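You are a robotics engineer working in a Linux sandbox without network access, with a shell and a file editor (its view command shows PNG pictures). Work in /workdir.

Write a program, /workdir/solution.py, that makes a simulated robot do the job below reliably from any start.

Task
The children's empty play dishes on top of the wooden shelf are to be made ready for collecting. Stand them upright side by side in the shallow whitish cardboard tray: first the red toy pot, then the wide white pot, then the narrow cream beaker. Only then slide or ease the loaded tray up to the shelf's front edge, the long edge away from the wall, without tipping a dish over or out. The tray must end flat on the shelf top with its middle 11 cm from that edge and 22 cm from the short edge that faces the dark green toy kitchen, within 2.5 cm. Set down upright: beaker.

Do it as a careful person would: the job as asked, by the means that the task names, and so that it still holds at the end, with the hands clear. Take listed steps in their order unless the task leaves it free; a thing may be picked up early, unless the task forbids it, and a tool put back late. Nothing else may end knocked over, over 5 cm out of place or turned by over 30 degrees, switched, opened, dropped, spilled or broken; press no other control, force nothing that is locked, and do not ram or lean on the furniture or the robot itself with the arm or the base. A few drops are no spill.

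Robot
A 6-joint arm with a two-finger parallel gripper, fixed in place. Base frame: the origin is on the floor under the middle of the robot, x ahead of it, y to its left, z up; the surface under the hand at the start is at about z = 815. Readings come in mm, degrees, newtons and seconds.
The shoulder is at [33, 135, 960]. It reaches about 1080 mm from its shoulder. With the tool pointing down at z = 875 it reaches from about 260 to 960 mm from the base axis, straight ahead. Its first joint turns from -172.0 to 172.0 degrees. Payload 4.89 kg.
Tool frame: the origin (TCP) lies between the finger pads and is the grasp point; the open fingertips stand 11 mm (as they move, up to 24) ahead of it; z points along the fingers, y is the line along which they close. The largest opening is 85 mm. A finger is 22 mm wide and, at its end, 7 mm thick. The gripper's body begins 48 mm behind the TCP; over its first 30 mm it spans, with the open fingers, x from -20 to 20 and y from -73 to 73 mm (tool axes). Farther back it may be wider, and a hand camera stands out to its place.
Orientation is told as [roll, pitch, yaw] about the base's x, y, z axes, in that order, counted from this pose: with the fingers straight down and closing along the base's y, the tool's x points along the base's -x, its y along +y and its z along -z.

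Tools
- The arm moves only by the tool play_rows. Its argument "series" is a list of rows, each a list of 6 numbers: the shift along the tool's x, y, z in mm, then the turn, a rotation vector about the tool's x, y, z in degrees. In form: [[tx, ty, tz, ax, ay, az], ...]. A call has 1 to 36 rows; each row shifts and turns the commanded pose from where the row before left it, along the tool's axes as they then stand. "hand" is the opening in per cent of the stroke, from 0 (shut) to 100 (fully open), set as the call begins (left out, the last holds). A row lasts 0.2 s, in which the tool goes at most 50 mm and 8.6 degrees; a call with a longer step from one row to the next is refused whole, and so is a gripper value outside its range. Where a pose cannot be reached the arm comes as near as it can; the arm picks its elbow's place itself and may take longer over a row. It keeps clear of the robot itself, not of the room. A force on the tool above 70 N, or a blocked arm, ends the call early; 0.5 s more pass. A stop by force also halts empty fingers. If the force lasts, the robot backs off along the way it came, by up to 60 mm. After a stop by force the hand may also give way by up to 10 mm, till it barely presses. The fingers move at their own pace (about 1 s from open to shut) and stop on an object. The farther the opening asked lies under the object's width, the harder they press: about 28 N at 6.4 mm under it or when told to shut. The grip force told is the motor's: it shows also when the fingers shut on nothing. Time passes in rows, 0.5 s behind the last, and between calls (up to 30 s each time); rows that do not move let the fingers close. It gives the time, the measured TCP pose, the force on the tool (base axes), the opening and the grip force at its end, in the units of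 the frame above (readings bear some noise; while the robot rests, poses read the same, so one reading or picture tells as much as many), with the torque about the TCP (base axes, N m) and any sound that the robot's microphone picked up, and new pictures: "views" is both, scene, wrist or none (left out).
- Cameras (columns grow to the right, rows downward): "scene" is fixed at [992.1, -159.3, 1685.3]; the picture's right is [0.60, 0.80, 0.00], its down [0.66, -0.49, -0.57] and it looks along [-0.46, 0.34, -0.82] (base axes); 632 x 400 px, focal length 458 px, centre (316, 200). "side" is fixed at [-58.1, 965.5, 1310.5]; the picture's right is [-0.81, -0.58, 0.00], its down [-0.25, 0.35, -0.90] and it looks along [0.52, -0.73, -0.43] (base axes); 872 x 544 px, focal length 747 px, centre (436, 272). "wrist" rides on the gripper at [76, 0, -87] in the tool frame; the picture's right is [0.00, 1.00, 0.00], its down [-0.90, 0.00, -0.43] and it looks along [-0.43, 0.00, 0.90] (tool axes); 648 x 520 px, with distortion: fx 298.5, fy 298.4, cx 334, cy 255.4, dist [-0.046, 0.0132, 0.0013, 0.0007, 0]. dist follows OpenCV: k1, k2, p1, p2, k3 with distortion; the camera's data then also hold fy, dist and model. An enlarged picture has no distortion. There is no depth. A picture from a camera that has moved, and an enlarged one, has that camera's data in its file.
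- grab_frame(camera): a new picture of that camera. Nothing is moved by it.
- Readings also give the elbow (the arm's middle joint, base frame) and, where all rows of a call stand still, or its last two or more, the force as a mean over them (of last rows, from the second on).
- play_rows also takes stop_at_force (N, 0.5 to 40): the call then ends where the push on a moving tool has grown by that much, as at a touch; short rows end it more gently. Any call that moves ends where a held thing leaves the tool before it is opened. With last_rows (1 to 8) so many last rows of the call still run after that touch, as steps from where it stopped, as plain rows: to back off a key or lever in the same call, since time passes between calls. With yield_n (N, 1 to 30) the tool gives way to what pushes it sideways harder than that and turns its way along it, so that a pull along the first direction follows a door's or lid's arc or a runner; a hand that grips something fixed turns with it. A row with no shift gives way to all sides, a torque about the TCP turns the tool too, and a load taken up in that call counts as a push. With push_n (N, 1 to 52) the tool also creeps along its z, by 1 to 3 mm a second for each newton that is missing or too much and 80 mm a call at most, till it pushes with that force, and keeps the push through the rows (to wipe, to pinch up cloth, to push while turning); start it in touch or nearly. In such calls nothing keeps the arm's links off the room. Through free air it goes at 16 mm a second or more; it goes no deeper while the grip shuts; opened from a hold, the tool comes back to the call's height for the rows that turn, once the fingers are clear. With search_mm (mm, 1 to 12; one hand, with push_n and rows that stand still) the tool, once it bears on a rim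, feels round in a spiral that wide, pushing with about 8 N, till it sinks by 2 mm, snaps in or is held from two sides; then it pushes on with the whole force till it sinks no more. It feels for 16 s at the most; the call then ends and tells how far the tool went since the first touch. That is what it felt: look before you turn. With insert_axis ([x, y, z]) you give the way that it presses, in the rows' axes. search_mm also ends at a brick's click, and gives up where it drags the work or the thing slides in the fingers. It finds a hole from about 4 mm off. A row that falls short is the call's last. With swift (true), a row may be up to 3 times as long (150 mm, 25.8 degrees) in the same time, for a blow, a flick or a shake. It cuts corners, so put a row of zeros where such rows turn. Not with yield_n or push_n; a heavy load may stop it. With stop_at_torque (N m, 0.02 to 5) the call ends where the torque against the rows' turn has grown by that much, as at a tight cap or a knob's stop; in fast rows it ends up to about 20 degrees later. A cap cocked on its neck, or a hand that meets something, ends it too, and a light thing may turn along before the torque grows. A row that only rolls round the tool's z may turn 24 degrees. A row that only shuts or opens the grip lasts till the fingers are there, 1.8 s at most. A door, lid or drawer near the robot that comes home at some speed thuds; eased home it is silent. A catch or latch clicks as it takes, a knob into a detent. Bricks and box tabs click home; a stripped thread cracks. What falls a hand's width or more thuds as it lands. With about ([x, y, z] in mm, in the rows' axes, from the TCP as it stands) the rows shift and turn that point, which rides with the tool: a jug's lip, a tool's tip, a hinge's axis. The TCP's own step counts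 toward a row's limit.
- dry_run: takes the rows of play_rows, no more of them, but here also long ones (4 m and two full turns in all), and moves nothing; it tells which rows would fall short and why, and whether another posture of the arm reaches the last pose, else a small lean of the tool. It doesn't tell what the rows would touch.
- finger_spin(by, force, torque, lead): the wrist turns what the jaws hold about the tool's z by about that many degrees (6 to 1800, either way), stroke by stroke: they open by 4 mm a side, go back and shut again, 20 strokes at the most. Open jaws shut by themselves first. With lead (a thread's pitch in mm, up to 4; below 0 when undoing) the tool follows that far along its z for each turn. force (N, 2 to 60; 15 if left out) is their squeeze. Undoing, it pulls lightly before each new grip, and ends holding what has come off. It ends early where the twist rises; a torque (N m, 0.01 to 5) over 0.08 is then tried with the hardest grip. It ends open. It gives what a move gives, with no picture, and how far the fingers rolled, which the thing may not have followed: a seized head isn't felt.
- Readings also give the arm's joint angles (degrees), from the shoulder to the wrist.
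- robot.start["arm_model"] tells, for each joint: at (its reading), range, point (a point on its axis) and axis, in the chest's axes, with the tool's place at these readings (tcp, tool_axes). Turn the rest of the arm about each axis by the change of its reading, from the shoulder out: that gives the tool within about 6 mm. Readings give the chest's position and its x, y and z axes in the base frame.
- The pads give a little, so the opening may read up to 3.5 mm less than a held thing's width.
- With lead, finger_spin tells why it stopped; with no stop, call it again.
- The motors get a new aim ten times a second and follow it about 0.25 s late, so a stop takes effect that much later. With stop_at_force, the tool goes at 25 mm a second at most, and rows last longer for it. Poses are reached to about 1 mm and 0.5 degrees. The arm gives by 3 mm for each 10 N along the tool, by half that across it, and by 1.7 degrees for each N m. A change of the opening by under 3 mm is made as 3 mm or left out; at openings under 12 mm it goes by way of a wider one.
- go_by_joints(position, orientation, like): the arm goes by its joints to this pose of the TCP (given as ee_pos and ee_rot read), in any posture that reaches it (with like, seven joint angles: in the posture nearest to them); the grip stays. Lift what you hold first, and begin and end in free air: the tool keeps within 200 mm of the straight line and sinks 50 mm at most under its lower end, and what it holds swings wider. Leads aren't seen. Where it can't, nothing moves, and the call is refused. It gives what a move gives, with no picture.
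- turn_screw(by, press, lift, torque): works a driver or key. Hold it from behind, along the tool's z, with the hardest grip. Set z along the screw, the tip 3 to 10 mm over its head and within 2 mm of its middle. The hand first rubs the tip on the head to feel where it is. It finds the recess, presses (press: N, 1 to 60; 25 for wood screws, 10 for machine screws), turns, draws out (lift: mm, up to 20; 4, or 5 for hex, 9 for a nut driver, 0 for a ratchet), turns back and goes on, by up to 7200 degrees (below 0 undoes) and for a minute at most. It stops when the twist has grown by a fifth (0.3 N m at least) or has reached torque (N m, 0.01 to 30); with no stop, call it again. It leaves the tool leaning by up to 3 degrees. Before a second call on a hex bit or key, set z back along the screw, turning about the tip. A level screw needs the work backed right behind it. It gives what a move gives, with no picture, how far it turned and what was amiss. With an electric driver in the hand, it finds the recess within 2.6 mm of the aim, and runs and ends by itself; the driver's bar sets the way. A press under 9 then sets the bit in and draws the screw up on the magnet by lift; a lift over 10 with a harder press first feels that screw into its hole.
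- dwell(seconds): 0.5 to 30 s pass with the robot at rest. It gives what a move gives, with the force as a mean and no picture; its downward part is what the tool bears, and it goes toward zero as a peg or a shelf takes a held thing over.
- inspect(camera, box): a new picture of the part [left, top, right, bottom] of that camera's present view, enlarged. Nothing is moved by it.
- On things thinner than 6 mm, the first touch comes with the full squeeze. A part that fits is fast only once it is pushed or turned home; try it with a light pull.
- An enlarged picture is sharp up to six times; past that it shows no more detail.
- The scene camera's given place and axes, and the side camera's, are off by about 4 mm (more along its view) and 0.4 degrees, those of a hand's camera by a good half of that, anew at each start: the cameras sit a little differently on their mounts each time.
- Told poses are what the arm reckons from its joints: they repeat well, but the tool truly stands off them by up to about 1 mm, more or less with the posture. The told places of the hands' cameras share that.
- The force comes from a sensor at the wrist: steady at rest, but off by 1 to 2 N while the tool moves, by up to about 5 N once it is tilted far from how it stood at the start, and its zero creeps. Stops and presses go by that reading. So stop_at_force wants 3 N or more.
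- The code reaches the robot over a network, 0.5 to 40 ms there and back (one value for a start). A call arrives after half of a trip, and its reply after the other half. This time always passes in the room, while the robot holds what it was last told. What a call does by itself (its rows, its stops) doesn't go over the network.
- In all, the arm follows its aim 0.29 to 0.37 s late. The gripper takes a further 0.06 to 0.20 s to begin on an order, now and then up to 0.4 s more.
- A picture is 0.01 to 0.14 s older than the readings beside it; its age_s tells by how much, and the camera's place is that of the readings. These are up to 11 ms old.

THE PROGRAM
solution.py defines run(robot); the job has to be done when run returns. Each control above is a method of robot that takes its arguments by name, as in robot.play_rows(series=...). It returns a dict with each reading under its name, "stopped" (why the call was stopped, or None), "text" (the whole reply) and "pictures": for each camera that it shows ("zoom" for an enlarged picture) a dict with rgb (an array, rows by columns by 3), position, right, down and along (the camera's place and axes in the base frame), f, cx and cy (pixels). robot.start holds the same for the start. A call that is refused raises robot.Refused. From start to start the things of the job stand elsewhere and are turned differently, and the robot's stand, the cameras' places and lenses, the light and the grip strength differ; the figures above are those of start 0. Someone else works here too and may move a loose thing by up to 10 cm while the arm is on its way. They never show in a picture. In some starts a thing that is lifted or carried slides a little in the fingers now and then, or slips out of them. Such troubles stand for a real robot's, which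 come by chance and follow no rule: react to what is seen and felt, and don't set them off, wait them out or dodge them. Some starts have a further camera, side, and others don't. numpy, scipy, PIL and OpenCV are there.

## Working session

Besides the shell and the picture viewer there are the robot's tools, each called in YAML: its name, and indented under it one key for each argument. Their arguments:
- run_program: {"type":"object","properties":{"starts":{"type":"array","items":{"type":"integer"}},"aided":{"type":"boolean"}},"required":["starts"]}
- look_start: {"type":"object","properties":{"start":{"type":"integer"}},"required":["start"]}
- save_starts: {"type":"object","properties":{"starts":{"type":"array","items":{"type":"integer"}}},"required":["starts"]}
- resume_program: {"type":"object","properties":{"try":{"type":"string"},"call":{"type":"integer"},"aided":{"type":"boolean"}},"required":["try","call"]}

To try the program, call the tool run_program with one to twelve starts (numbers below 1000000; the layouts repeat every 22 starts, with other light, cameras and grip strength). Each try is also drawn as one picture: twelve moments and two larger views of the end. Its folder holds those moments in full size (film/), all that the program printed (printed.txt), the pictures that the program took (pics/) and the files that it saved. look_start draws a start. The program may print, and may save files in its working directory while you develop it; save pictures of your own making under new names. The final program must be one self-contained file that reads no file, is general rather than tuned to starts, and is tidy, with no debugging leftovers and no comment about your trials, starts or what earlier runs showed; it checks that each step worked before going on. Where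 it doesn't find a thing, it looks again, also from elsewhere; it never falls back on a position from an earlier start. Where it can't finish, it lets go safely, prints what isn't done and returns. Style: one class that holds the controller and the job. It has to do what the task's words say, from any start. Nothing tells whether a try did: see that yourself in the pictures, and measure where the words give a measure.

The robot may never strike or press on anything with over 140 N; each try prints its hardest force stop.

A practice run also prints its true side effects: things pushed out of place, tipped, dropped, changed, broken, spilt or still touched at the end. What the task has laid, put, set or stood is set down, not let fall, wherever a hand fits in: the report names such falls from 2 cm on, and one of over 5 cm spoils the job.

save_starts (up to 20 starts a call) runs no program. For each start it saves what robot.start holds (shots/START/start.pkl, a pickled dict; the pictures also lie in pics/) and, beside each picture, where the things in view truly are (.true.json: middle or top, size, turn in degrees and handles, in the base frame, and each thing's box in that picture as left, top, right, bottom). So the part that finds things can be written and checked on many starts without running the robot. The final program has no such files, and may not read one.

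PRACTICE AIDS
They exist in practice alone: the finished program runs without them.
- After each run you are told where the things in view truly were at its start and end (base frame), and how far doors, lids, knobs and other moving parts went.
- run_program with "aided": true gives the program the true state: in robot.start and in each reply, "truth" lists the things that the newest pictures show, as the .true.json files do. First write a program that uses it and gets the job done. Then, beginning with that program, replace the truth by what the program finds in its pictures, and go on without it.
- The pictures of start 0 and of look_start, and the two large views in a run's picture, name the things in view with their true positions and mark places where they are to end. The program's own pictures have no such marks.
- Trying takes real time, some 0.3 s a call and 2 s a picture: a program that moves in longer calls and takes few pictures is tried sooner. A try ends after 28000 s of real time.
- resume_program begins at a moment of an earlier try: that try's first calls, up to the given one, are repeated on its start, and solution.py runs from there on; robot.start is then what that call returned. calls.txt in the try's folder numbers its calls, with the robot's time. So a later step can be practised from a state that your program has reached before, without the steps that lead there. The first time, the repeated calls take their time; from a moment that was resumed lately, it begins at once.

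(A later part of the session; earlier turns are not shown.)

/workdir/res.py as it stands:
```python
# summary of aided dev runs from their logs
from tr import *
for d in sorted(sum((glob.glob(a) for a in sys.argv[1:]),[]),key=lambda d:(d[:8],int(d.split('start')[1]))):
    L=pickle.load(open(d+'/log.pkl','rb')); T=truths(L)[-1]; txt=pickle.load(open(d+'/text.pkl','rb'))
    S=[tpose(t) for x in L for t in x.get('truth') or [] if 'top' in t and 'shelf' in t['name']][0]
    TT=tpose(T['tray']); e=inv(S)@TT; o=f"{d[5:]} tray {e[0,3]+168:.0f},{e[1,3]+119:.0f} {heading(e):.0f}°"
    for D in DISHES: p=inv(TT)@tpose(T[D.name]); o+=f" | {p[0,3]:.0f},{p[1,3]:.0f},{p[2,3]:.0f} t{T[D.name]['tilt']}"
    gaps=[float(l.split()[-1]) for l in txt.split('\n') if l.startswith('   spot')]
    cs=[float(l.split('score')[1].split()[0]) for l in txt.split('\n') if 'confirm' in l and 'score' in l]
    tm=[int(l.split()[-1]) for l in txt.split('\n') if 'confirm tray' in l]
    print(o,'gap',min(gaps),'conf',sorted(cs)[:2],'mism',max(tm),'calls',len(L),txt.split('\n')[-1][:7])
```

run_program:
  starts: [21,25,26,27,28,33,34,35,36,37,38,39]
  aided: true

```text
start 21: the program ran to its end; ended at 147 s after 81 calls; force stops 0; side effects: none; picture: runs/008_start21/film.png
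truly, at the start (base frame, mm): toy pot middle [530.0, 178.0, 840.0], turned 80.0 degrees; white pairs tray middle [665.0, 411.0, 831.0], turned -45.0 degrees; white oil pot middle [344.0, 337.0, 850.0], turned 56.0 degrees; white beaker middle [408.0, 575.0, 858.0], turned 95.0 degrees; pine shelf top top [542.0, 377.0, 815.0], turned -45.0 degrees
truly, at the end (base frame, mm): toy pot middle [376.0, 332.0, 844.0], turned 30.0 degrees; white pairs tray middle [341.0, 410.0, 831.0], turned -45.0 degrees; white oil pot middle [340.0, 440.0, 854.0], turned 42.0 degrees; white beaker middle [239.0, 453.0, 862.0], turned 94.0 degrees; pine shelf top top [542.0, 377.0, 815.0], turned -45.0 degrees
Setback: the red toy pot has moved.
Done: the dishes stand in the tray, and the tray is at the front edge.

start 25: the program ran to its end; ended at 139 s after 74 calls; force stops 0; side effects: none; picture: runs/008_start25/film.png
truly, at the start (base frame, mm): toy pot middle [642.0, 204.0, 840.0], turned 125.0 degrees; white pairs tray middle [786.0, 376.0, 831.0], turned -45.0 degrees; white oil pot middle [489.0, 325.0, 850.0], turned -149.0 degrees; white beaker middle [540.0, 451.0, 858.0], turned 62.0 degrees; pine shelf top top [613.0, 448.0, 815.0], turned -45.0 degrees
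truly, at the end (base frame, mm): toy pot middle [445.0, 402.0, 844.0], turned -151.0 degrees; white pairs tray middle [408.0, 485.0, 831.0], turned -45.0 degrees; white oil pot middle [412.0, 510.0, 854.0], turned -134.0 degrees; white beaker middle [311.0, 525.0, 862.0], turned 61.0 degrees; pine shelf top top [613.0, 448.0, 815.0], turned -45.0 degrees
Done: the dishes stand in the tray, and the tray is at the front edge.

start 26: the program ran to its end; ended at 129 s after 74 calls; force stops 0; side effects: none; picture: runs/008_start26/film.png
truly, at the start (base frame, mm): toy pot middle [699.0, 114.0, 840.0], turned -65.0 degrees; white pairs tray middle [719.0, 360.0, 831.0], turned -45.0 degrees; white oil pot middle [501.0, 286.0, 850.0], turned 102.0 degrees; white beaker middle [527.0, 523.0, 858.0], turned -125.0 degrees; pine shelf top top [648.0, 342.0, 815.0], turned -45.0 degrees
truly, at the end (base frame, mm): toy pot middle [477.0, 293.0, 844.0], turned -151.0 degrees; white pairs tray middle [441.0, 376.0, 831.0], turned -45.0 degrees; white oil pot middle [440.0, 398.0, 854.0], turned 98.0 degrees; white beaker middle [346.0, 418.0, 862.0], turned -140.0 degrees; pine shelf top top [648.0, 342.0, 815.0], turned -45.0 degrees
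Done: the dishes stand in the tray, and the tray is at the front edge.

start 27: the program ran to its end; ended at 142 s after 75 calls; force stops 0; side effects: none; picture: runs/008_start27/film.png
truly, at the start (base frame, mm): toy pot middle [729.0, 8.0, 840.0], turned -45.0 degrees; white pairs tray middle [871.0, 173.0, 831.0], turned -45.0 degrees; white oil pot middle [571.0, 175.0, 850.0], turned -76.0 degrees; white beaker middle [583.0, 375.0, 858.0], turned 7.0 degrees; pine shelf top top [648.0, 342.0, 815.0], turned -45.0 degrees
truly, at the end (base frame, mm): toy pot middle [482.0, 292.0, 844.0], turned 30.0 degrees; white pairs tray middle [446.0, 373.0, 831.0], turned -45.0 degrees; white oil pot middle [447.0, 398.0, 854.0], turned -77.0 degrees; white beaker middle [346.0, 414.0, 862.0], turned 6.0 degrees; pine shelf top top [648.0, 342.0, 815.0], turned -45.0 degrees
Done: the dishes stand in the tray, and the tray is at the front edge.

start 28: the program ran to its end; ended at 150 s after 82 calls; force stops 0; side effects: none; picture: runs/008_start28/film.png
truly, at the start (base frame, mm): toy pot middle [682.0, 91.0, 840.0], turned -142.0 degrees; white pairs tray middle [821.0, 268.0, 831.0], turned -45.0 degrees; white oil pot middle [559.0, 184.0, 850.0], turned -114.0 degrees; white beaker middle [509.0, 333.0, 858.0], turned -156.0 degrees; pine shelf top top [578.0, 413.0, 815.0], turned -45.0 degrees
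truly, at the end (base frame, mm): toy pot middle [414.0, 368.0, 844.0], turned -150.0 degrees; white pairs tray middle [376.0, 446.0, 831.0], turned -45.0 degrees; white oil pot middle [377.0, 476.0, 854.0], turned -111.0 degrees; white beaker middle [277.0, 489.0, 862.0], turned -156.0 degrees; pine shelf top top [578.0, 413.0, 815.0], turned -45.0 degrees
Setback: the white pot has moved.
Done: the dishes stand in the tray, and the tray is at the front edge.

start 33: the program ran to its end; ended at 137 s after 74 calls; force stops 0; side effects: none; picture: runs/008_start33/film.png
truly, at the start (base frame, mm): toy pot middle [694.0, 166.0, 840.0], turned 120.0 degrees; white pairs tray middle [840.0, 356.0, 831.0], turned -45.0 degrees; white oil pot middle [569.0, 267.0, 850.0], turned -114.0 degrees; white beaker middle [609.0, 416.0, 858.0], turned -171.0 degrees; pine shelf top top [648.0, 412.0, 815.0], turned -45.0 degrees
truly, at the end (base frame, mm): toy pot middle [490.0, 362.0, 844.0], turned -133.0 degrees; white pairs tray middle [452.0, 448.0, 831.0], turned -45.0 degrees; white oil pot middle [454.0, 469.0, 854.0], turned -51.0 degrees; white beaker middle [356.0, 488.0, 862.0], turned -171.0 degrees; pine shelf top top [648.0, 412.0, 815.0], turned -45.0 degrees
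Done: the dishes stand in the tray, and the tray is at the front edge.

start 34: the program ran to its end; ended at 131 s after 75 calls; force stops 0; side effects: none; picture: runs/008_start34/film.png
truly, at the start (base frame, mm): toy pot middle [621.0, 193.0, 840.0], turned -177.0 degrees; white pairs tray middle [763.0, 370.0, 831.0], turned -45.0 degrees; white oil pot middle [447.0, 374.0, 850.0], turned 0.0 degrees; white beaker middle [546.0, 534.0, 858.0], turned 18.0 degrees; pine shelf top top [648.0, 342.0, 815.0], turned -45.0 degrees
truly, at the end (base frame, mm): toy pot middle [480.0, 293.0, 844.0], turned -153.0 degrees; white pairs tray middle [445.0, 376.0, 831.0], turned -45.0 degrees; white oil pot middle [445.0, 398.0, 854.0], turned -3.0 degrees; white beaker middle [348.0, 417.0, 862.0], turned 17.0 degrees; pine shelf top top [648.0, 342.0, 815.0], turned -45.0 degrees
Done: the dishes stand in the tray, and the tray is at the front edge.

start 35: the program ran to its end; ended at 132 s after 74 calls; force stops 0; side effects: none; picture: runs/008_start35/film.png
truly, at the start (base frame, mm): toy pot middle [745.0, 80.0, 840.0], turned 32.0 degrees; white pairs tray middle [840.0, 296.0, 831.0], turned -45.0 degrees; white oil pot middle [560.0, 188.0, 850.0], turned -56.0 degrees; white beaker middle [570.0, 395.0, 858.0], turned 90.0 degrees; pine shelf top top [648.0, 342.0, 815.0], turned -45.0 degrees
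truly, at the end (base frame, mm): toy pot middle [479.0, 291.0, 844.0], turned 23.0 degrees; white pairs tray middle [444.0, 375.0, 831.0], turned -45.0 degrees; white oil pot middle [444.0, 400.0, 854.0], turned -34.0 degrees; white beaker middle [346.0, 418.0, 862.0], turned 90.0 degrees; pine shelf top top [648.0, 342.0, 815.0], turned -45.0 degrees
Done: the dishes stand in the tray, and the tray is at the front edge.

start 36: the program ran to its end; ended at 124 s after 72 calls; force stops 0; side effects: none; picture: runs/008_start36/film.png
truly, at the start (base frame, mm): toy pot middle [810.0, 103.0, 840.0], turned 50.0 degrees; white pairs tray middle [853.0, 344.0, 831.0], turned -45.0 degrees; white oil pot middle [639.0, 183.0, 850.0], turned 21.0 degrees; white beaker middle [561.0, 391.0, 858.0], turned 1.0 degrees; pine shelf top top [648.0, 412.0, 815.0], turned -45.0 degrees; orange block box lid middle [426.0, 409.0, 686.0], turned -45.0 degrees
truly, at the end (base frame, mm): toy pot middle [485.0, 368.0, 844.0], turned 59.0 degrees; white pairs tray middle [448.0, 448.0, 831.0], turned -45.0 degrees; white oil pot middle [443.0, 468.0, 854.0], turned 80.0 degrees; white beaker middle [350.0, 488.0, 862.0], turned -13.0 degrees; pine shelf top top [648.0, 412.0, 815.0], turned -45.0 degrees
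Done: the dishes stand in the tray, and the tray is at the front edge.

start 37: the program ran to its end; ended at 143 s after 76 calls; force stops 0; side effects: none; picture: runs/008_start37/film.png
truly, at the start (base frame, mm): toy pot middle [718.0, 74.0, 840.0], turned 161.0 degrees; white pairs tray middle [879.0, 273.0, 831.0], turned -45.0 degrees; white oil pot middle [516.0, 219.0, 850.0], turned -38.0 degrees; white beaker middle [632.0, 412.0, 858.0], turned -3.0 degrees; pine shelf top top [613.0, 377.0, 815.0], turned -45.0 degrees
truly, at the end (base frame, mm): toy pot middle [432.0, 334.0, 844.0], turned -135.0 degrees; white pairs tray middle [410.0, 412.0, 831.0], turned -45.0 degrees; white oil pot middle [412.0, 438.0, 854.0], turned 33.0 degrees; white beaker middle [310.0, 454.0, 862.0], turned -3.0 degrees; pine shelf top top [613.0, 377.0, 815.0], turned -45.0 degrees
Done: the dishes stand in the tray, and the tray is at the front edge.

start 38: the program ran to its end; ended at 146 s after 81 calls; force stops 0; side effects: none; picture: runs/008_start38/film.png
truly, at the start (base frame, mm): toy pot middle [755.0, 132.0, 840.0], turned -138.0 degrees; white pairs tray middle [839.0, 371.0, 831.0], turned -45.0 degrees; white oil pot middle [593.0, 289.0, 850.0], turned 79.0 degrees; white beaker middle [490.0, 431.0, 858.0], turned -110.0 degrees; pine shelf top top [684.0, 377.0, 815.0], turned -45.0 degrees
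truly, at the end (base frame, mm): toy pot middle [509.0, 332.0, 844.0], turned 168.0 degrees; white pairs tray middle [477.0, 410.0, 831.0], turned -45.0 degrees; white oil pot middle [476.0, 436.0, 854.0], turned 48.0 degrees; white beaker middle [376.0, 450.0, 862.0], turned -110.0 degrees; pine shelf top top [684.0, 377.0, 815.0], turned -45.0 degrees
Setback: the red toy pot has moved.
Done: the dishes stand in the tray, and the tray is at the front edge.

start 39: the program ran to its end; ended at 132 s after 75 calls; force stops 0; side effects: none; picture: runs/008_start39/film.png
truly, at the start (base frame, mm): toy pot middle [805.0, 80.0, 840.0], turned 121.0 degrees; white pairs tray middle [815.0, 356.0, 831.0], turned -45.0 degrees; white oil pot middle [607.0, 291.0, 850.0], turned -49.0 degrees; white beaker middle [542.0, 404.0, 858.0], turned 30.0 degrees; pine shelf top top [684.0, 377.0, 815.0], turned -45.0 degrees
truly, at the end (base frame, mm): toy pot middle [518.0, 328.0, 844.0], turned -156.0 degrees; white pairs tray middle [480.0, 410.0, 831.0], turned -45.0 degrees; white oil pot middle [480.0, 436.0, 854.0], turned -92.0 degrees; white beaker middle [383.0, 449.0, 862.0], turned 30.0 degrees; pine shelf top top [684.0, 377.0, 815.0], turned -45.0 degrees
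Done: the dishes stand in the tray, and the tray is at the front edge.
```

```bash
cd /workdir; export OMP_NUM_THREADS=1 OPENBLAS_NUM_THREADS=1; cp src/main.py src/main_v1.py; python res.py 'runs/008*'; for s in 21 28 38; do python tr.py runs/008_start$s | grep -B7 -A9 "PRINT Setb" | cut -c1-200; echo; done; for s in runs/008*; do python tr.py $s | grep "SLID\|route 3" | sed "s|^|$s|"; done
```

```text
008_start21 tray 3,0 0° | 80,-30,4 t0 | -22,21,4 t0 | -103,-42,4 t0 gap 25.4 conf [0.11, 0.73] mism 0 calls 82 cpu 38.
008_start25 tray -3,0 0° | 85,-33,4 t0 | -15,21,4 t0 | -97,-40,4 t0 gap 23.6 conf [0.56, 0.58] mism 4 calls 75 cpu 33.
008_start26 tray -2,-3 0° | 84,-33,4 t0 | -16,15,4 t0 | -97,-37,4 t0 gap 25.3 conf [0.64, 0.65] mism 0 calls 75 cpu 32.
008_start27 tray 3,-2 0° | 83,-32,4 t0 | -17,18,4 t0 | -100,-42,4 t0 gap 20.5 conf [0.65, 0.66] mism 3 calls 76 cpu 31.
008_start28 tray 2,-1 0° | 82,-28,4 t0 | -21,22,4 t0 | -100,-40,4 t0 gap 15.1 conf [0.19, 0.6] mism 5 calls 83 cpu 37.
008_start33 tray 4,6 0° | 88,-34,4 t0 | -13,16,4 t0 | -96,-40,4 t0 gap 22.5 conf [0.52, 0.55] mism 0 calls 75 cpu 32.
008_start34 tray 0,-1 0° | 83,-34,4 t0 | -16,16,4 t0 | -98,-40,4 t0 gap 17.0 conf [0.73, 0.77] mism 0 calls 76 cpu 32.
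008_start35 tray 0,-2 0° | 84,-35,4 t0 | -18,18,4 t0 | -100,-39,4 t0 gap 22.1 conf [0.54, 0.56] mism 0 calls 75 cpu 32.
008_start36 tray 1,3 0° | 83,-30,4 t0 | -18,11,4 t0 | -98,-41,4 t0 gap 24.0 conf [0.69, 0.74] mism 0 calls 73 cpu 30.
008_start37 tray -0,0 0° | 71,-40,4 t0 | -17,20,4 t0 | -100,-41,4 t0 gap 23.0 conf [0.55, 0.58] mism 3 calls 77 cpu 33.
008_start38 tray -2,-4 0° | 78,-33,4 t0 | -19,18,4 t0 | -100,-43,4 t0 gap 13.4 conf [0.54, 0.65] mism 0 calls 82 cpu 39.
008_start39 tray 0,-2 0° | 85,-31,4 t0 | -18,18,4 t0 | -96,-41,4 t0 gap 16.8 conf [0.58, 0.63] mism 1 calls 76 cpu 29.
10 play_rows 6 {'hand': 35.294117647058826} 16.2 [475.5, 188.5, 993.2] [-5.0, 0.1, 79.6] [0.3, 0.1, 0.0] 29.6
11 grab_frame 0 {'camera': 'wrist'}
      red toy pot (132,-151,0) h-56 t0 score 0.82 clear 1 d 2  err [-2.  0.  0.] -1
      confirm red toy pot score 0.82 d 0.1 t 0
12 play_rows 3 {} 19.4 [482.7, 187.5, 900.5] [-4.9, 0.1, 79.6] [-0.2, 0.1, 0.5] 29.6  <red toy pot: [503.0, 232.0, 840.0] tilt 0>
13 grab_frame 0 {'camera': 'wrist'}
      confirm red toy pot score 0.11 d 55.7 t 0
PRINT Setback: the red toy pot has moved.
14 play_rows 7 {} 22.4 [473.6, 188.5, 1003.9] [-5.0, 0.1, 79.6] [0.1, -0.3, 0.0] 29.6  <red toy pot: [494.0, 250.0, 840.0] tilt 0>
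15 play_rows 6 {'hand': 100.0} 24.4 [446.7, 353.6, 1175.7] [0.0, -0.1, 44.8] [0.5, 0.4, -0.4] 85.1
16 grab_frame 0 {'camera': 'wrist'}
      tray (62,110,0) h0 t0 score 0.93 clear 1 d 2  err [-2.  1.  0.] 0
      red toy pot (56,-122,0) h-56 t0 score 0.83 clear 1 d 81  err [0. 2. 0.] 0
      white pot (-111,-168,0) h-0 t0 score 1.04 clear 1 d 1  err [-0.  1.  0.] 0
      cream beaker (-233,44,0) h-0 t0 score 0.92 clear 1 d 1  err [-1. -1. -0.] 0
17 play_rows 6 {'hand': 35.294117647058826} 30.1 [439.7, 262.2, 992.6] [-4.9, -0.3, 78.8] [0.0, 0.1, 0.2] 30.0
18 grab_frame 0 {'camera': 'wrist'}

28 grab_frame 0 {'camera': 'wrist'}
      white pot (148,-175,0) h0 t0 score 0.88 clear 1 d 1  err [-0. -0.  0.] 0
      cream beaker (7,-104,0) h0 t0 score 0.77 clear 1 d 2  err [-0.  1. -0.] 0
      confirm white pot score 0.88 d 0.0 t 0
29 play_rows 3 {} 45.5 [535.4, 222.6, 920.7] [-2.5, 0.1, 30.4] [0.0, 0.2, 0.2] 30.4  <white pot: [616.0, 179.0, 850.0] tilt 0>
30 grab_frame 0 {'camera': 'wrist'}
      confirm white pot score 0.19 d 42.1 t 29
PRINT Setback: the white pot has moved.
31 play_rows 6 {} 48.0 [533.8, 226.1, 1005.2] [-2.5, 0.1, 30.4] [-0.1, 0.2, -0.3] 30.4  <white pot: [654.0, 176.0, 850.0] tilt 0>
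32 play_rows 5 {'hand': 100.0} 49.8 [623.8, 245.9, 1174.2] [0.0, 0.0, 44.9] [0.0, 0.0, -0.2] 85.3
33 grab_frame 0 {'camera': 'wrist'}
      tray (274,70,0) h0 t0 score 0.92 clear 1 d 1  err [0. 0. 0.] 0
      red toy pot (358,42,4) h74 t0 score 0.70 clear 1 d 1  err [2. 0. 0.] -1
      white pot (222,-114,0) h0 t0 score 0.99 clear 1 d 96  err [ 1. -1.  0.] 0
      cream beaker (8,-105,0) h0 t0 score 0.76 clear 1 d 2  err [-0. -1. -0.] 0
34 play_rows 8 {'hand': 35.294117647058826} 55.5 [642.3, 127.8, 1013.4] [2.4, 0.1, -14.7] [0.1, 0.0, -0.4] 30.4
35 grab_frame 0 {'camera': 'wrist'}

11 grab_frame 0 {'camera': 'wrist'}
      red toy pot (224,-123,0) h87 t0 score 0.78 clear 1 d 2  err [-2. -2.  0.] 0
      white pot (-0,-125,0) h-0 t0 score 0.84 clear 1 d 1  err [-0. -2.  0.] 0
      confirm red toy pot score 0.78 d 0.1 t 0
12 play_rows 3 {} 17.3 [721.9, 164.7, 901.3] [-4.9, -0.3, 41.7] [0.0, 0.1, -0.1] 30.0  <red toy pot: [729.0, 174.0, 840.0] tilt 0>
13 grab_frame 0 {'camera': 'wrist'}  <red toy pot: [727.0, 179.0, 840.0] tilt 0>
      confirm red toy pot score 0.54 d 56.3 t 14
PRINT Setback: the red toy pot has moved.
14 play_rows 7 {} 20.1 [716.0, 171.3, 1004.0] [-5.0, -0.3, 41.7] [-0.4, -0.1, -0.7] 30.0  <red toy pot: [709.0, 208.0, 840.0] tilt 0>
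15 play_rows 6 {'hand': 100.0} 22.0 [638.1, 297.2, 1175.0] [-0.4, 0.4, 45.2] [0.4, 0.3, -0.6] 84.8
16 grab_frame 0 {'camera': 'wrist'}
      tray (115,104,0) h0 t0 score 0.94 clear 1 d 2  err [-3. -4.  0.] 0
      red toy pot (138,-99,0) h85 t0 score 0.77 clear 1 d 89  err [-0. -1.  0.] 0
      white pot (-1,-126,0) h-0 t0 score 1.03 clear 1 d 1  err [-2. -2.  0.] 0
      cream beaker (-174,-98,0) h-0 t0 score 0.82 clear 1 d 1  err [-2. -2. -0.] 0
17 play_rows 7 {'hand': 35.294117647058826} 27.3 [744.0, 166.4, 991.3] [5.4, -0.3, 40.2] [-0.2, 0.5, -0.6] 29.5
18 grab_frame 0 {'camera': 'wrist'}

runs/008_start21      SLID [ 0.1 -0.   5.9] 0.1
runs/008_start27      SLID [0.3 0.  4.3] 2.4
runs/008_start28      SLID [ 0.9  0.  -8.2] 2.4
runs/008_start39      SLID [-1.4  0.   6.8] 0.6
```

```bash
cd /workdir && ls && wc -l src/main.py src/dev.py && sed -n 1,330p src/main.py
```

```text
ana.py
col.py
dset.py
explore.py
mont.py
pics
pol.py
r1.py
res.py
rp.py
runs
shape.py
shots
show.py
solution.py
src
start0
summ.py
t1.py
t2.py
t3.py
t3r.py
t4.py
t5.py
t6.py
t7.py
t8.py
t9.py
tr.py
util.py
  993 src/main.py
   61 src/dev.py
 1054 total
"""Load three play dishes into the cardboard tray, then slide the tray to the shelf's front edge.

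Lengths are in mm and angles in degrees. A pose is a 4 x 4 matrix in the base frame; the origin
of a dish or of the tray is the middle of its underside. The shelf's pose lies in the middle of
its top, with y toward the wall. Things are found by fitting their outlines to the hand camera's
pictures, and are looked at again before and after every step.
"""
from types import SimpleNamespace as Record

import cv2
import numpy as np
from numpy.linalg import inv, norm
from scipy.spatial.transform import Rotation

UP = np.array([0.0, 0.0, 1.0])
POINTING_DOWN = np.diag([-1.0, 1.0, -1.0, 1.0])
STROKE = 85.0
WRIST_BEHIND_TCP = 242.0
WRIST_REACH = 905.0

# Finger openings: on the way in, when gripping and when letting go.
PINCH = Record(open=30.0, shut=0.0, loose=22.0)
SPAN = Record(open=85.0, shut=50.0, loose=78.0)

# Colours as (log red/green, log green/blue) under neutral light.
COLOURS = {"wood": (0.29, 0.47), "red": (0.62, 0.19), "cream": (0.14, 0.37), "pale": (0.02, 0.13)}

SHELF = Record(half=np.array([388.0, 229.0]), top=815.0)
TRAY = Record(name="tray", half=np.array([146.0, 106.0]), height=32.0, wall=3.2, floor=4.0, jaws=PINCH)
FROM_KITCHEN_EDGE, FROM_FRONT_EDGE = 220.0, 110.0

# rim, foot and handles are radii; floor is the inner radius and height. A dish is gripped
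# "aside" of its axis and "depth" under its rim, with the hand leaning to match its taper.
RED = Record(name="red toy pot", colour="red", rim=47.0, foot=43.0, height=50.0, wall=3.8,
             floor=(42.0, 9.0), handles=66.0, jaws=PINCH, aside=43.5, depth=2.0, lean=5.0,
             slot=(80.0, -30.0))
WHITE = Record(name="white pot", colour="pale", rim=47.7, foot=43.5, height=70.0, wall=4.2,
               floor=(41.5, 9.0), handles=0.0, jaws=PINCH, aside=43.5, depth=2.0, lean=2.5,
               slot=(-20.0, 20.0))
BEAKER = Record(name="cream beaker", colour="cream", rim=30.5, foot=23.0, height=85.0, wall=3.9,
                floor=(21.0, 5.0), handles=0.0, jaws=SPAN, aside=0.0, depth=15.0, lean=0.0,
                slot=(-100.0, -40.0))
DISHES = (RED, WHITE, BEAKER)
THINGS = (TRAY, *DISHES)
HANDLE = Record(half_width=11.0, depth=7.0)

# Scores of an outline: beyond doubt, enough for a new place, enough for the expected place.
SURE, FOUND, FAIR = 0.6, 0.42, 0.3
UPRIGHT = 12.0
MOVED = 12.0
MISMATCH = 8
CARRY_HEIGHT = 46.0
LOOKOUT_HEIGHT = 360.0
TOLERANCE = 10.0
ROUNDS = 16


# ---------------------------------------------------------------- geometry

def unit(vectors):
    return vectors / (norm(vectors, axis=-1, keepdims=True) + 1e-9)


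def wrap(angle, period=360.0):
    return (angle + period / 2) % period - period / 2


def pose(x=0.0, y=0.0, z=0.0, roll=0.0, pitch=0.0, yaw=0.0):
    """Poses from shifts and from turns about x, y, z in that order; arguments broadcast."""
    values = np.stack(np.broadcast_arrays(x, y, z, roll, pitch, yaw), -1).astype(float)
    flat = values.reshape(-1, 6)
    poses = np.tile(np.eye(4), (len(flat), 1, 1))
    poses[:, :3, :3] = Rotation.from_euler("xyz", flat[:, 3:], degrees=True).as_matrix()
    poses[:, :3, 3] = flat[:, :3]
    return poses.reshape(values.shape[:-1] + (4, 4))


def place(poses, points):
    """Points given in the frames of the poses, in the outer frame."""
    return points @ np.swapaxes(poses[..., :3, :3], -1, -2) + poses[..., None, :3, 3]


def heading(poses):
    return np.degrees(np.arctan2(poses[..., 1, 0], poses[..., 0, 0]))


def tilt(poses):
    return np.degrees(np.arccos(np.clip(poses[..., 2, 2], -1, 1)))


def distance(first, second):
    return norm(first[..., :3, 3] - second[..., :3, 3], axis=-1)


def turn(first, second):
    """The rotation vectors, in the first poses' axes, that turn them into the second."""
    return np.degrees(Rotation.from_matrix((inv(first) @ second)[..., :3, :3]).as_rotvec())


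def between(start, end, shares):
    """The poses at these shares of the straight way from start to end."""
    poses = np.tile(start, (len(shares), 1, 1))
    turns = Rotation.from_rotvec(np.radians(np.outer(shares, turn(start, end))))
    poses[:, :3, :3] = start[:3, :3] @ turns.as_matrix()
    poses[:, :3, 3] += np.outer(shares, end[:3, 3] - start[:3, 3])
    return poses


def path(corners, step):
    """Poses along the straight ways through the corners, at most a step (or step / 5 degrees) apart."""
    legs = [corners[0][None]]
    for start, end in zip(corners, corners[1:]):
        count = int(max(distance(start, end), 5 * norm(turn(start, end))) / step) + 1
        legs.append(between(start, end, np.arange(1, count + 1) / count))
    return np.concatenate(legs)


def ring(count):
    angles = np.arange(count) * 2 * np.pi / count
    return np.stack([np.cos(angles), np.sin(angles), np.zeros(count)], -1)


def grid(*axes):
    return np.stack(np.meshgrid(*axes, indexing="ij"), -1).reshape(-1, len(axes))


def rectangle(half, count):
    """Points round a rectangle, with the outward normal and the step along the side at each."""
    normals = np.repeat(np.round(ring(4)), count, 0)
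    along = np.cross(UP, normals) * np.append(half, 0)
    shares = np.tile((np.arange(count) + 0.5) * 2 / count - 1, 4)[:, None]
    return normals * np.append(half, 0) + shares * along, normals, along * 2 / count


def outside(*excesses):
    """The signed distance from a box or cylinder, from the excess along each of its axes."""
    excesses = np.stack(excesses)
    return norm(np.maximum(excesses, 0), axis=0) + np.minimum(excesses.max(0), 0)


def climb(merit, spread, rounds=9, count=150):
    """Maximise merit(rows of parameters) near zero by the cross-entropy method."""
    random = np.random.default_rng(0)
    best = middle = np.zeros(len(spread))
    cover = np.diag(np.square(spread, dtype=float))
    for _ in range(rounds):
        rows = np.vstack([best, middle, random.multivariate_normal(middle, cover, count)])
        elite = rows[np.argsort(-merit(rows))[:count // 8]]
        best, offsets = elite[0], elite - middle
        cover = 0.15 * cover + 0.85 * offsets.T @ offsets / len(elite)
        middle = elite.mean(0)
    return best


# ---------------------------------------------------------------- shapes

def fingertip(opening):
    """How far the fingertips stand ahead of the TCP."""
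    return np.sqrt(57.5 ** 2 - (opening / 2 - 5.7) ** 2) - 33.0


def hand_parts(opening):
    """The gripper as convex bodies, each given by its corners in the tool frame."""
    pad, tip = opening / 2, fingertip(opening)
    profiles = [(12, [(pad - 1, tip + 1), (pad + 9, tip + 1), (pad - 1, tip - 38), (pad + 15, tip - 38)]),
                (15, [(pad, tip - 38), (pad + 15, tip - 33), (pad + 33, tip - 47), (pad + 5, tip - 58)]),
                (20, [(pad, tip - 46), (pad + 14, tip - 46), (6, -76), (22, -76)]),
                (15, [(pad + 18, tip - 51), (pad + 33, tip - 47), (48, -80), (72, -66)])]
    parts = [np.array([(x, side * y, z) for x in (-width, width) for y, z in profile])
             for side in (-1, 1) for width, profile in profiles]
    return parts + [grid([-30, 30], [-30, 30], [-62, -80])]


def hand_balls(opening):
    """Fingers, body, camera and wrist as balls: rows of x, y, z and radius in the tool frame."""
    pad, tip = opening / 2, fingertip(opening)
    finger = [(pad + 4, tip - 4, 5.5), (pad + 5, tip - 15, 7), (pad + 7, tip - 28, 9),
              (pad + 18, tip - 46, 15), (pad / 2 + 40, tip / 2 - 60, 15), (58, -72, 15)]
    return np.array([(x, side * y, z, radius) for y, z, radius in finger for x in (-7, 7) for side in (-1, 1)]
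                    + [(0, 0, -95, 42), (0, 0, -145, 45), (0, 0, -195, 50), (0, 0, -250, 65),
                       (80, 0, -98, 28), (48, 0, -120, 22)], float)


def dish_hull(dish, margin=0.0):
    """Points round a dish's foot, waist and rim."""
    return np.vstack([ring(24) * (dish.foot + share * (dish.rim - dish.foot) + margin) + share * dish.height * UP
                      for share in (0.0, 0.5, 1.0)])


def dish_balls(dish):
    """A dish with its handles as balls of no radius."""
    reach, width = dish.handles, HANDLE.half_width
    handles = grid([-reach, reach], [-width, 0, width], [dish.height - HANDLE.depth])
    return np.pad(np.vstack([dish_hull(dish), handles]), ((0, 0), (0, 1)))


def distance_from(thing, points):
    """The signed distance of points, given in a thing's frame, from a dish or from the tray's walls."""
    x, y, z = np.moveaxis(points, -1, 0)
    beyond = np.abs(z - thing.height / 2) - thing.height / 2
    if thing is TRAY:
        across = np.maximum(np.abs(x) - TRAY.half[0], np.abs(y) - TRAY.half[1])
        return outside(np.abs(across + TRAY.wall / 2) - TRAY.wall / 2, beyond)
    return np.minimum(outside(np.hypot(x, y) - thing.rim, beyond),
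                      outside(np.abs(x) - thing.handles, np.abs(y) - HANDLE.half_width, beyond))


def in_tray(tray, poses, margin=0.0):
    return (np.abs((inv(tray) @ poses)[..., :2, 3]) < TRAY.half - margin).all(-1)


def resting(dish, poses, tray):
    """The poses of a dish, raised or lowered till it touches the shelf or the tray's floor."""
    sine = np.hypot(poses[..., 0, 2], poses[..., 1, 2])
    lowest = np.minimum(-dish.foot * sine, dish.height * poses[..., 2, 2] - dish.rim * sine)
    ground = SHELF.top + (0.0 if tray is None else TRAY.floor * in_tray(tray, poses))
    poses = poses.copy()
    poses[..., 2, 3] = ground - lowest
    return poses


def standing(dish, poses, tray):
    return resting(dish, pose(poses[..., 0, 3], poses[..., 1, 3], yaw=heading(poses)), tray)


def grips(dish, pitches):
    """Poses of the tool in a dish's frame, all round it, and how much less each is liked."""
    spin, side, pitch = grid(np.arange(0, 360, 15), [-1, 1] if dish.aside else [0], pitches).T
    at_rim = pose(yaw=spin) @ pose(y=side * dish.aside, z=dish.height - dish.depth) @ POINTING_DOWN
    poses = at_rim @ pose(roll=side * dish.lean) @ pose(z=10, pitch=pitch) @ pose(z=-10)
    from_midway = np.abs(wrap(spin, 180)) * (dish.handles > 0)
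    return poses[from_midway <= 45], (0.15 * from_midway + 0.1 * np.abs(pitch))[from_midway <= 45]


# ---------------------------------------------------------------- pictures

def prepare(picture, cast=(0.0, 0.0)):
    """A picture freed of distortion, with its camera, its colour classes and an edge cache."""
    lens = np.array([[picture["f"], 0, picture["cx"]],
                     [0, picture.get("fy", picture["f"]), picture["cy"]], [0, 0, 1]], float)
    rgb = np.ascontiguousarray(picture["rgb"], np.uint8)
    if picture.get("dist") is not None:
        rgb = cv2.undistort(rgb, lens, np.array(picture["dist"], float))
    logs = np.log(cv2.GaussianBlur(rgb.astype(np.float32), (0, 0), 0.7) + 4)
    chroma = logs[..., :2] - logs[..., 1:] - np.float32(cast)
    capped = np.minimum(chroma, np.float32([COLOURS["red"][0], 0.55]))
    likeness = {name: 1 / (1e-5 + np.square(capped - np.float32(colour)).sum(-1) ** 2)
                for name, colour in COLOURS.items()}
    total = sum(likeness.values())
    return Record(eye=np.array(picture["position"], float), lens=lens, chroma=chroma, edges={},
                  axes=np.array([picture["right"], picture["down"], picture["along"]], float).T,
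                  channels=np.dstack([logs.mean(-1), 2 * chroma]),
                  colours={name: share / total for name, share in likeness.items()},
                  free=np.ones(rgb.shape[:2], np.float32))


def pixels(view, points):
    local = (points - view.eye) @ view.axes
    found = local[..., :2] / np.maximum(local[..., 2:], 1.0) * np.diag(view.lens)[:2]
    return found + view.lens[:2, 2]


def sample(image, where):
    """The image's values at rows of pixels; 0 outside the image."""
    rows = np.clip(where, -9, 9999).astype(np.float32).reshape(-1, where.shape[-2], 2)
    values = [cv2.remap(image, rows[first:first + 30000], None, cv2.INTER_LINEAR)
              for first in range(0, len(rows), 30000)]
    return np.concatenate(values).reshape(where.shape[:-1] + image.shape[2:])


def covered(view, bodies):
    """The view with all that lies behind these convex bodies marked as hidden."""
    free = view.free.copy()
    for corners in bodies:
        hull = cv2.convexHull(np.clip(pixels(view, corners), -5000, 5000).astype(np.int32))
        cv2.fillConvexPoly(free, hull, 0.0)
    return Record(**{**vars(view), "free": free})


def blur_for(view, z, size):
    """The blur in pixels that spans about this size at height z under the camera."""
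    return float(np.clip(np.round(view.lens[0, 0] * size / max(view.eye[2] - z, 50)), 1, 6))


def edge_field(view, blur):
    """Edge strength (0 to 1) times the cosine and sine of twice the gradient's angle."""
    if blur not in view.edges:
        smooth = cv2.GaussianBlur(view.channels, (0, 0), blur)
        dx, dy = (cv2.Sobel(smooth, -1, *order, scale=blur / 8) for order in ((1, 0), (0, 1)))
        xx, xy, yy = (dx * dx).sum(-1), (dx * dy).sum(-1), (dy * dy).sum(-1)
        strength = np.sqrt(xx + yy) + 1e-6
        view.edges[blur] = np.dstack([xx - yy, 2 * xy]) / (strength * (strength + 0.05))[..., None]
    return view.edges[blur]


def filled(view, points, colour):
    """The share of each row of points that shows the colour."""
    where = pixels(view, points)
    shown = sample(view.free, where)
    return (shown * sample(view.colours[colour], where)).sum(-1) / (shown.sum(-1) + 0.5)


def agreement(view, outline, colour, blur):
    """How well each of a batch of outlines lies on the picture's edges and on its own colour."""
    rays = outline.points - view.eye
    planes = np.cross(rays, outline.steps)
    inward = np.sign((planes * (outline.middle - view.eye)[:, None]).sum(-1, keepdims=True))
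    normals = unit(planes @ view.axes[:, :2]) * inward
    weights = outline.weights * norm(planes, axis=-1) / np.square(rays).sum(-1)
    where = pixels(view, outline.points)
    shown = weights * sample(view.free, where)
    field = sample(edge_field(view, blur), where)
    edge = field[..., 0] * (normals[..., 0] ** 2 - normals[..., 1] ** 2)
    edge += field[..., 1] * 2 * normals[..., 0] * normals[..., 1]
    own, reach = view.colours[colour], normals * (1.0 + 1.5 * blur)
    border = outline.outer * (sample(own, where + reach) - sample(own, where - reach))
    counted = 0.7 * shown.sum(1) + 0.3 * weights.sum(1) + 1e-9
    score = (shown * (edge + 0.3 * border)).sum(1) / counted
    return Record(score=score + 0.4 * (filled(view, outline.inside, colour) - 1),
                  shown=shown.sum(1) / (weights.sum(1) + 1e-9))


# ---------------------------------------------------------------- outlines

def dish_inside(dish, poses):
    levels = [(0.8 * dish.rim, dish.height), (0.4 * dish.rim, dish.height), (0.8 * dish.foot, 4.0)]
    return place(poses, np.vstack([ring(7) * radius + z * UP for radius, z in levels]))


def dish_outline(dish, poses, eye):
```

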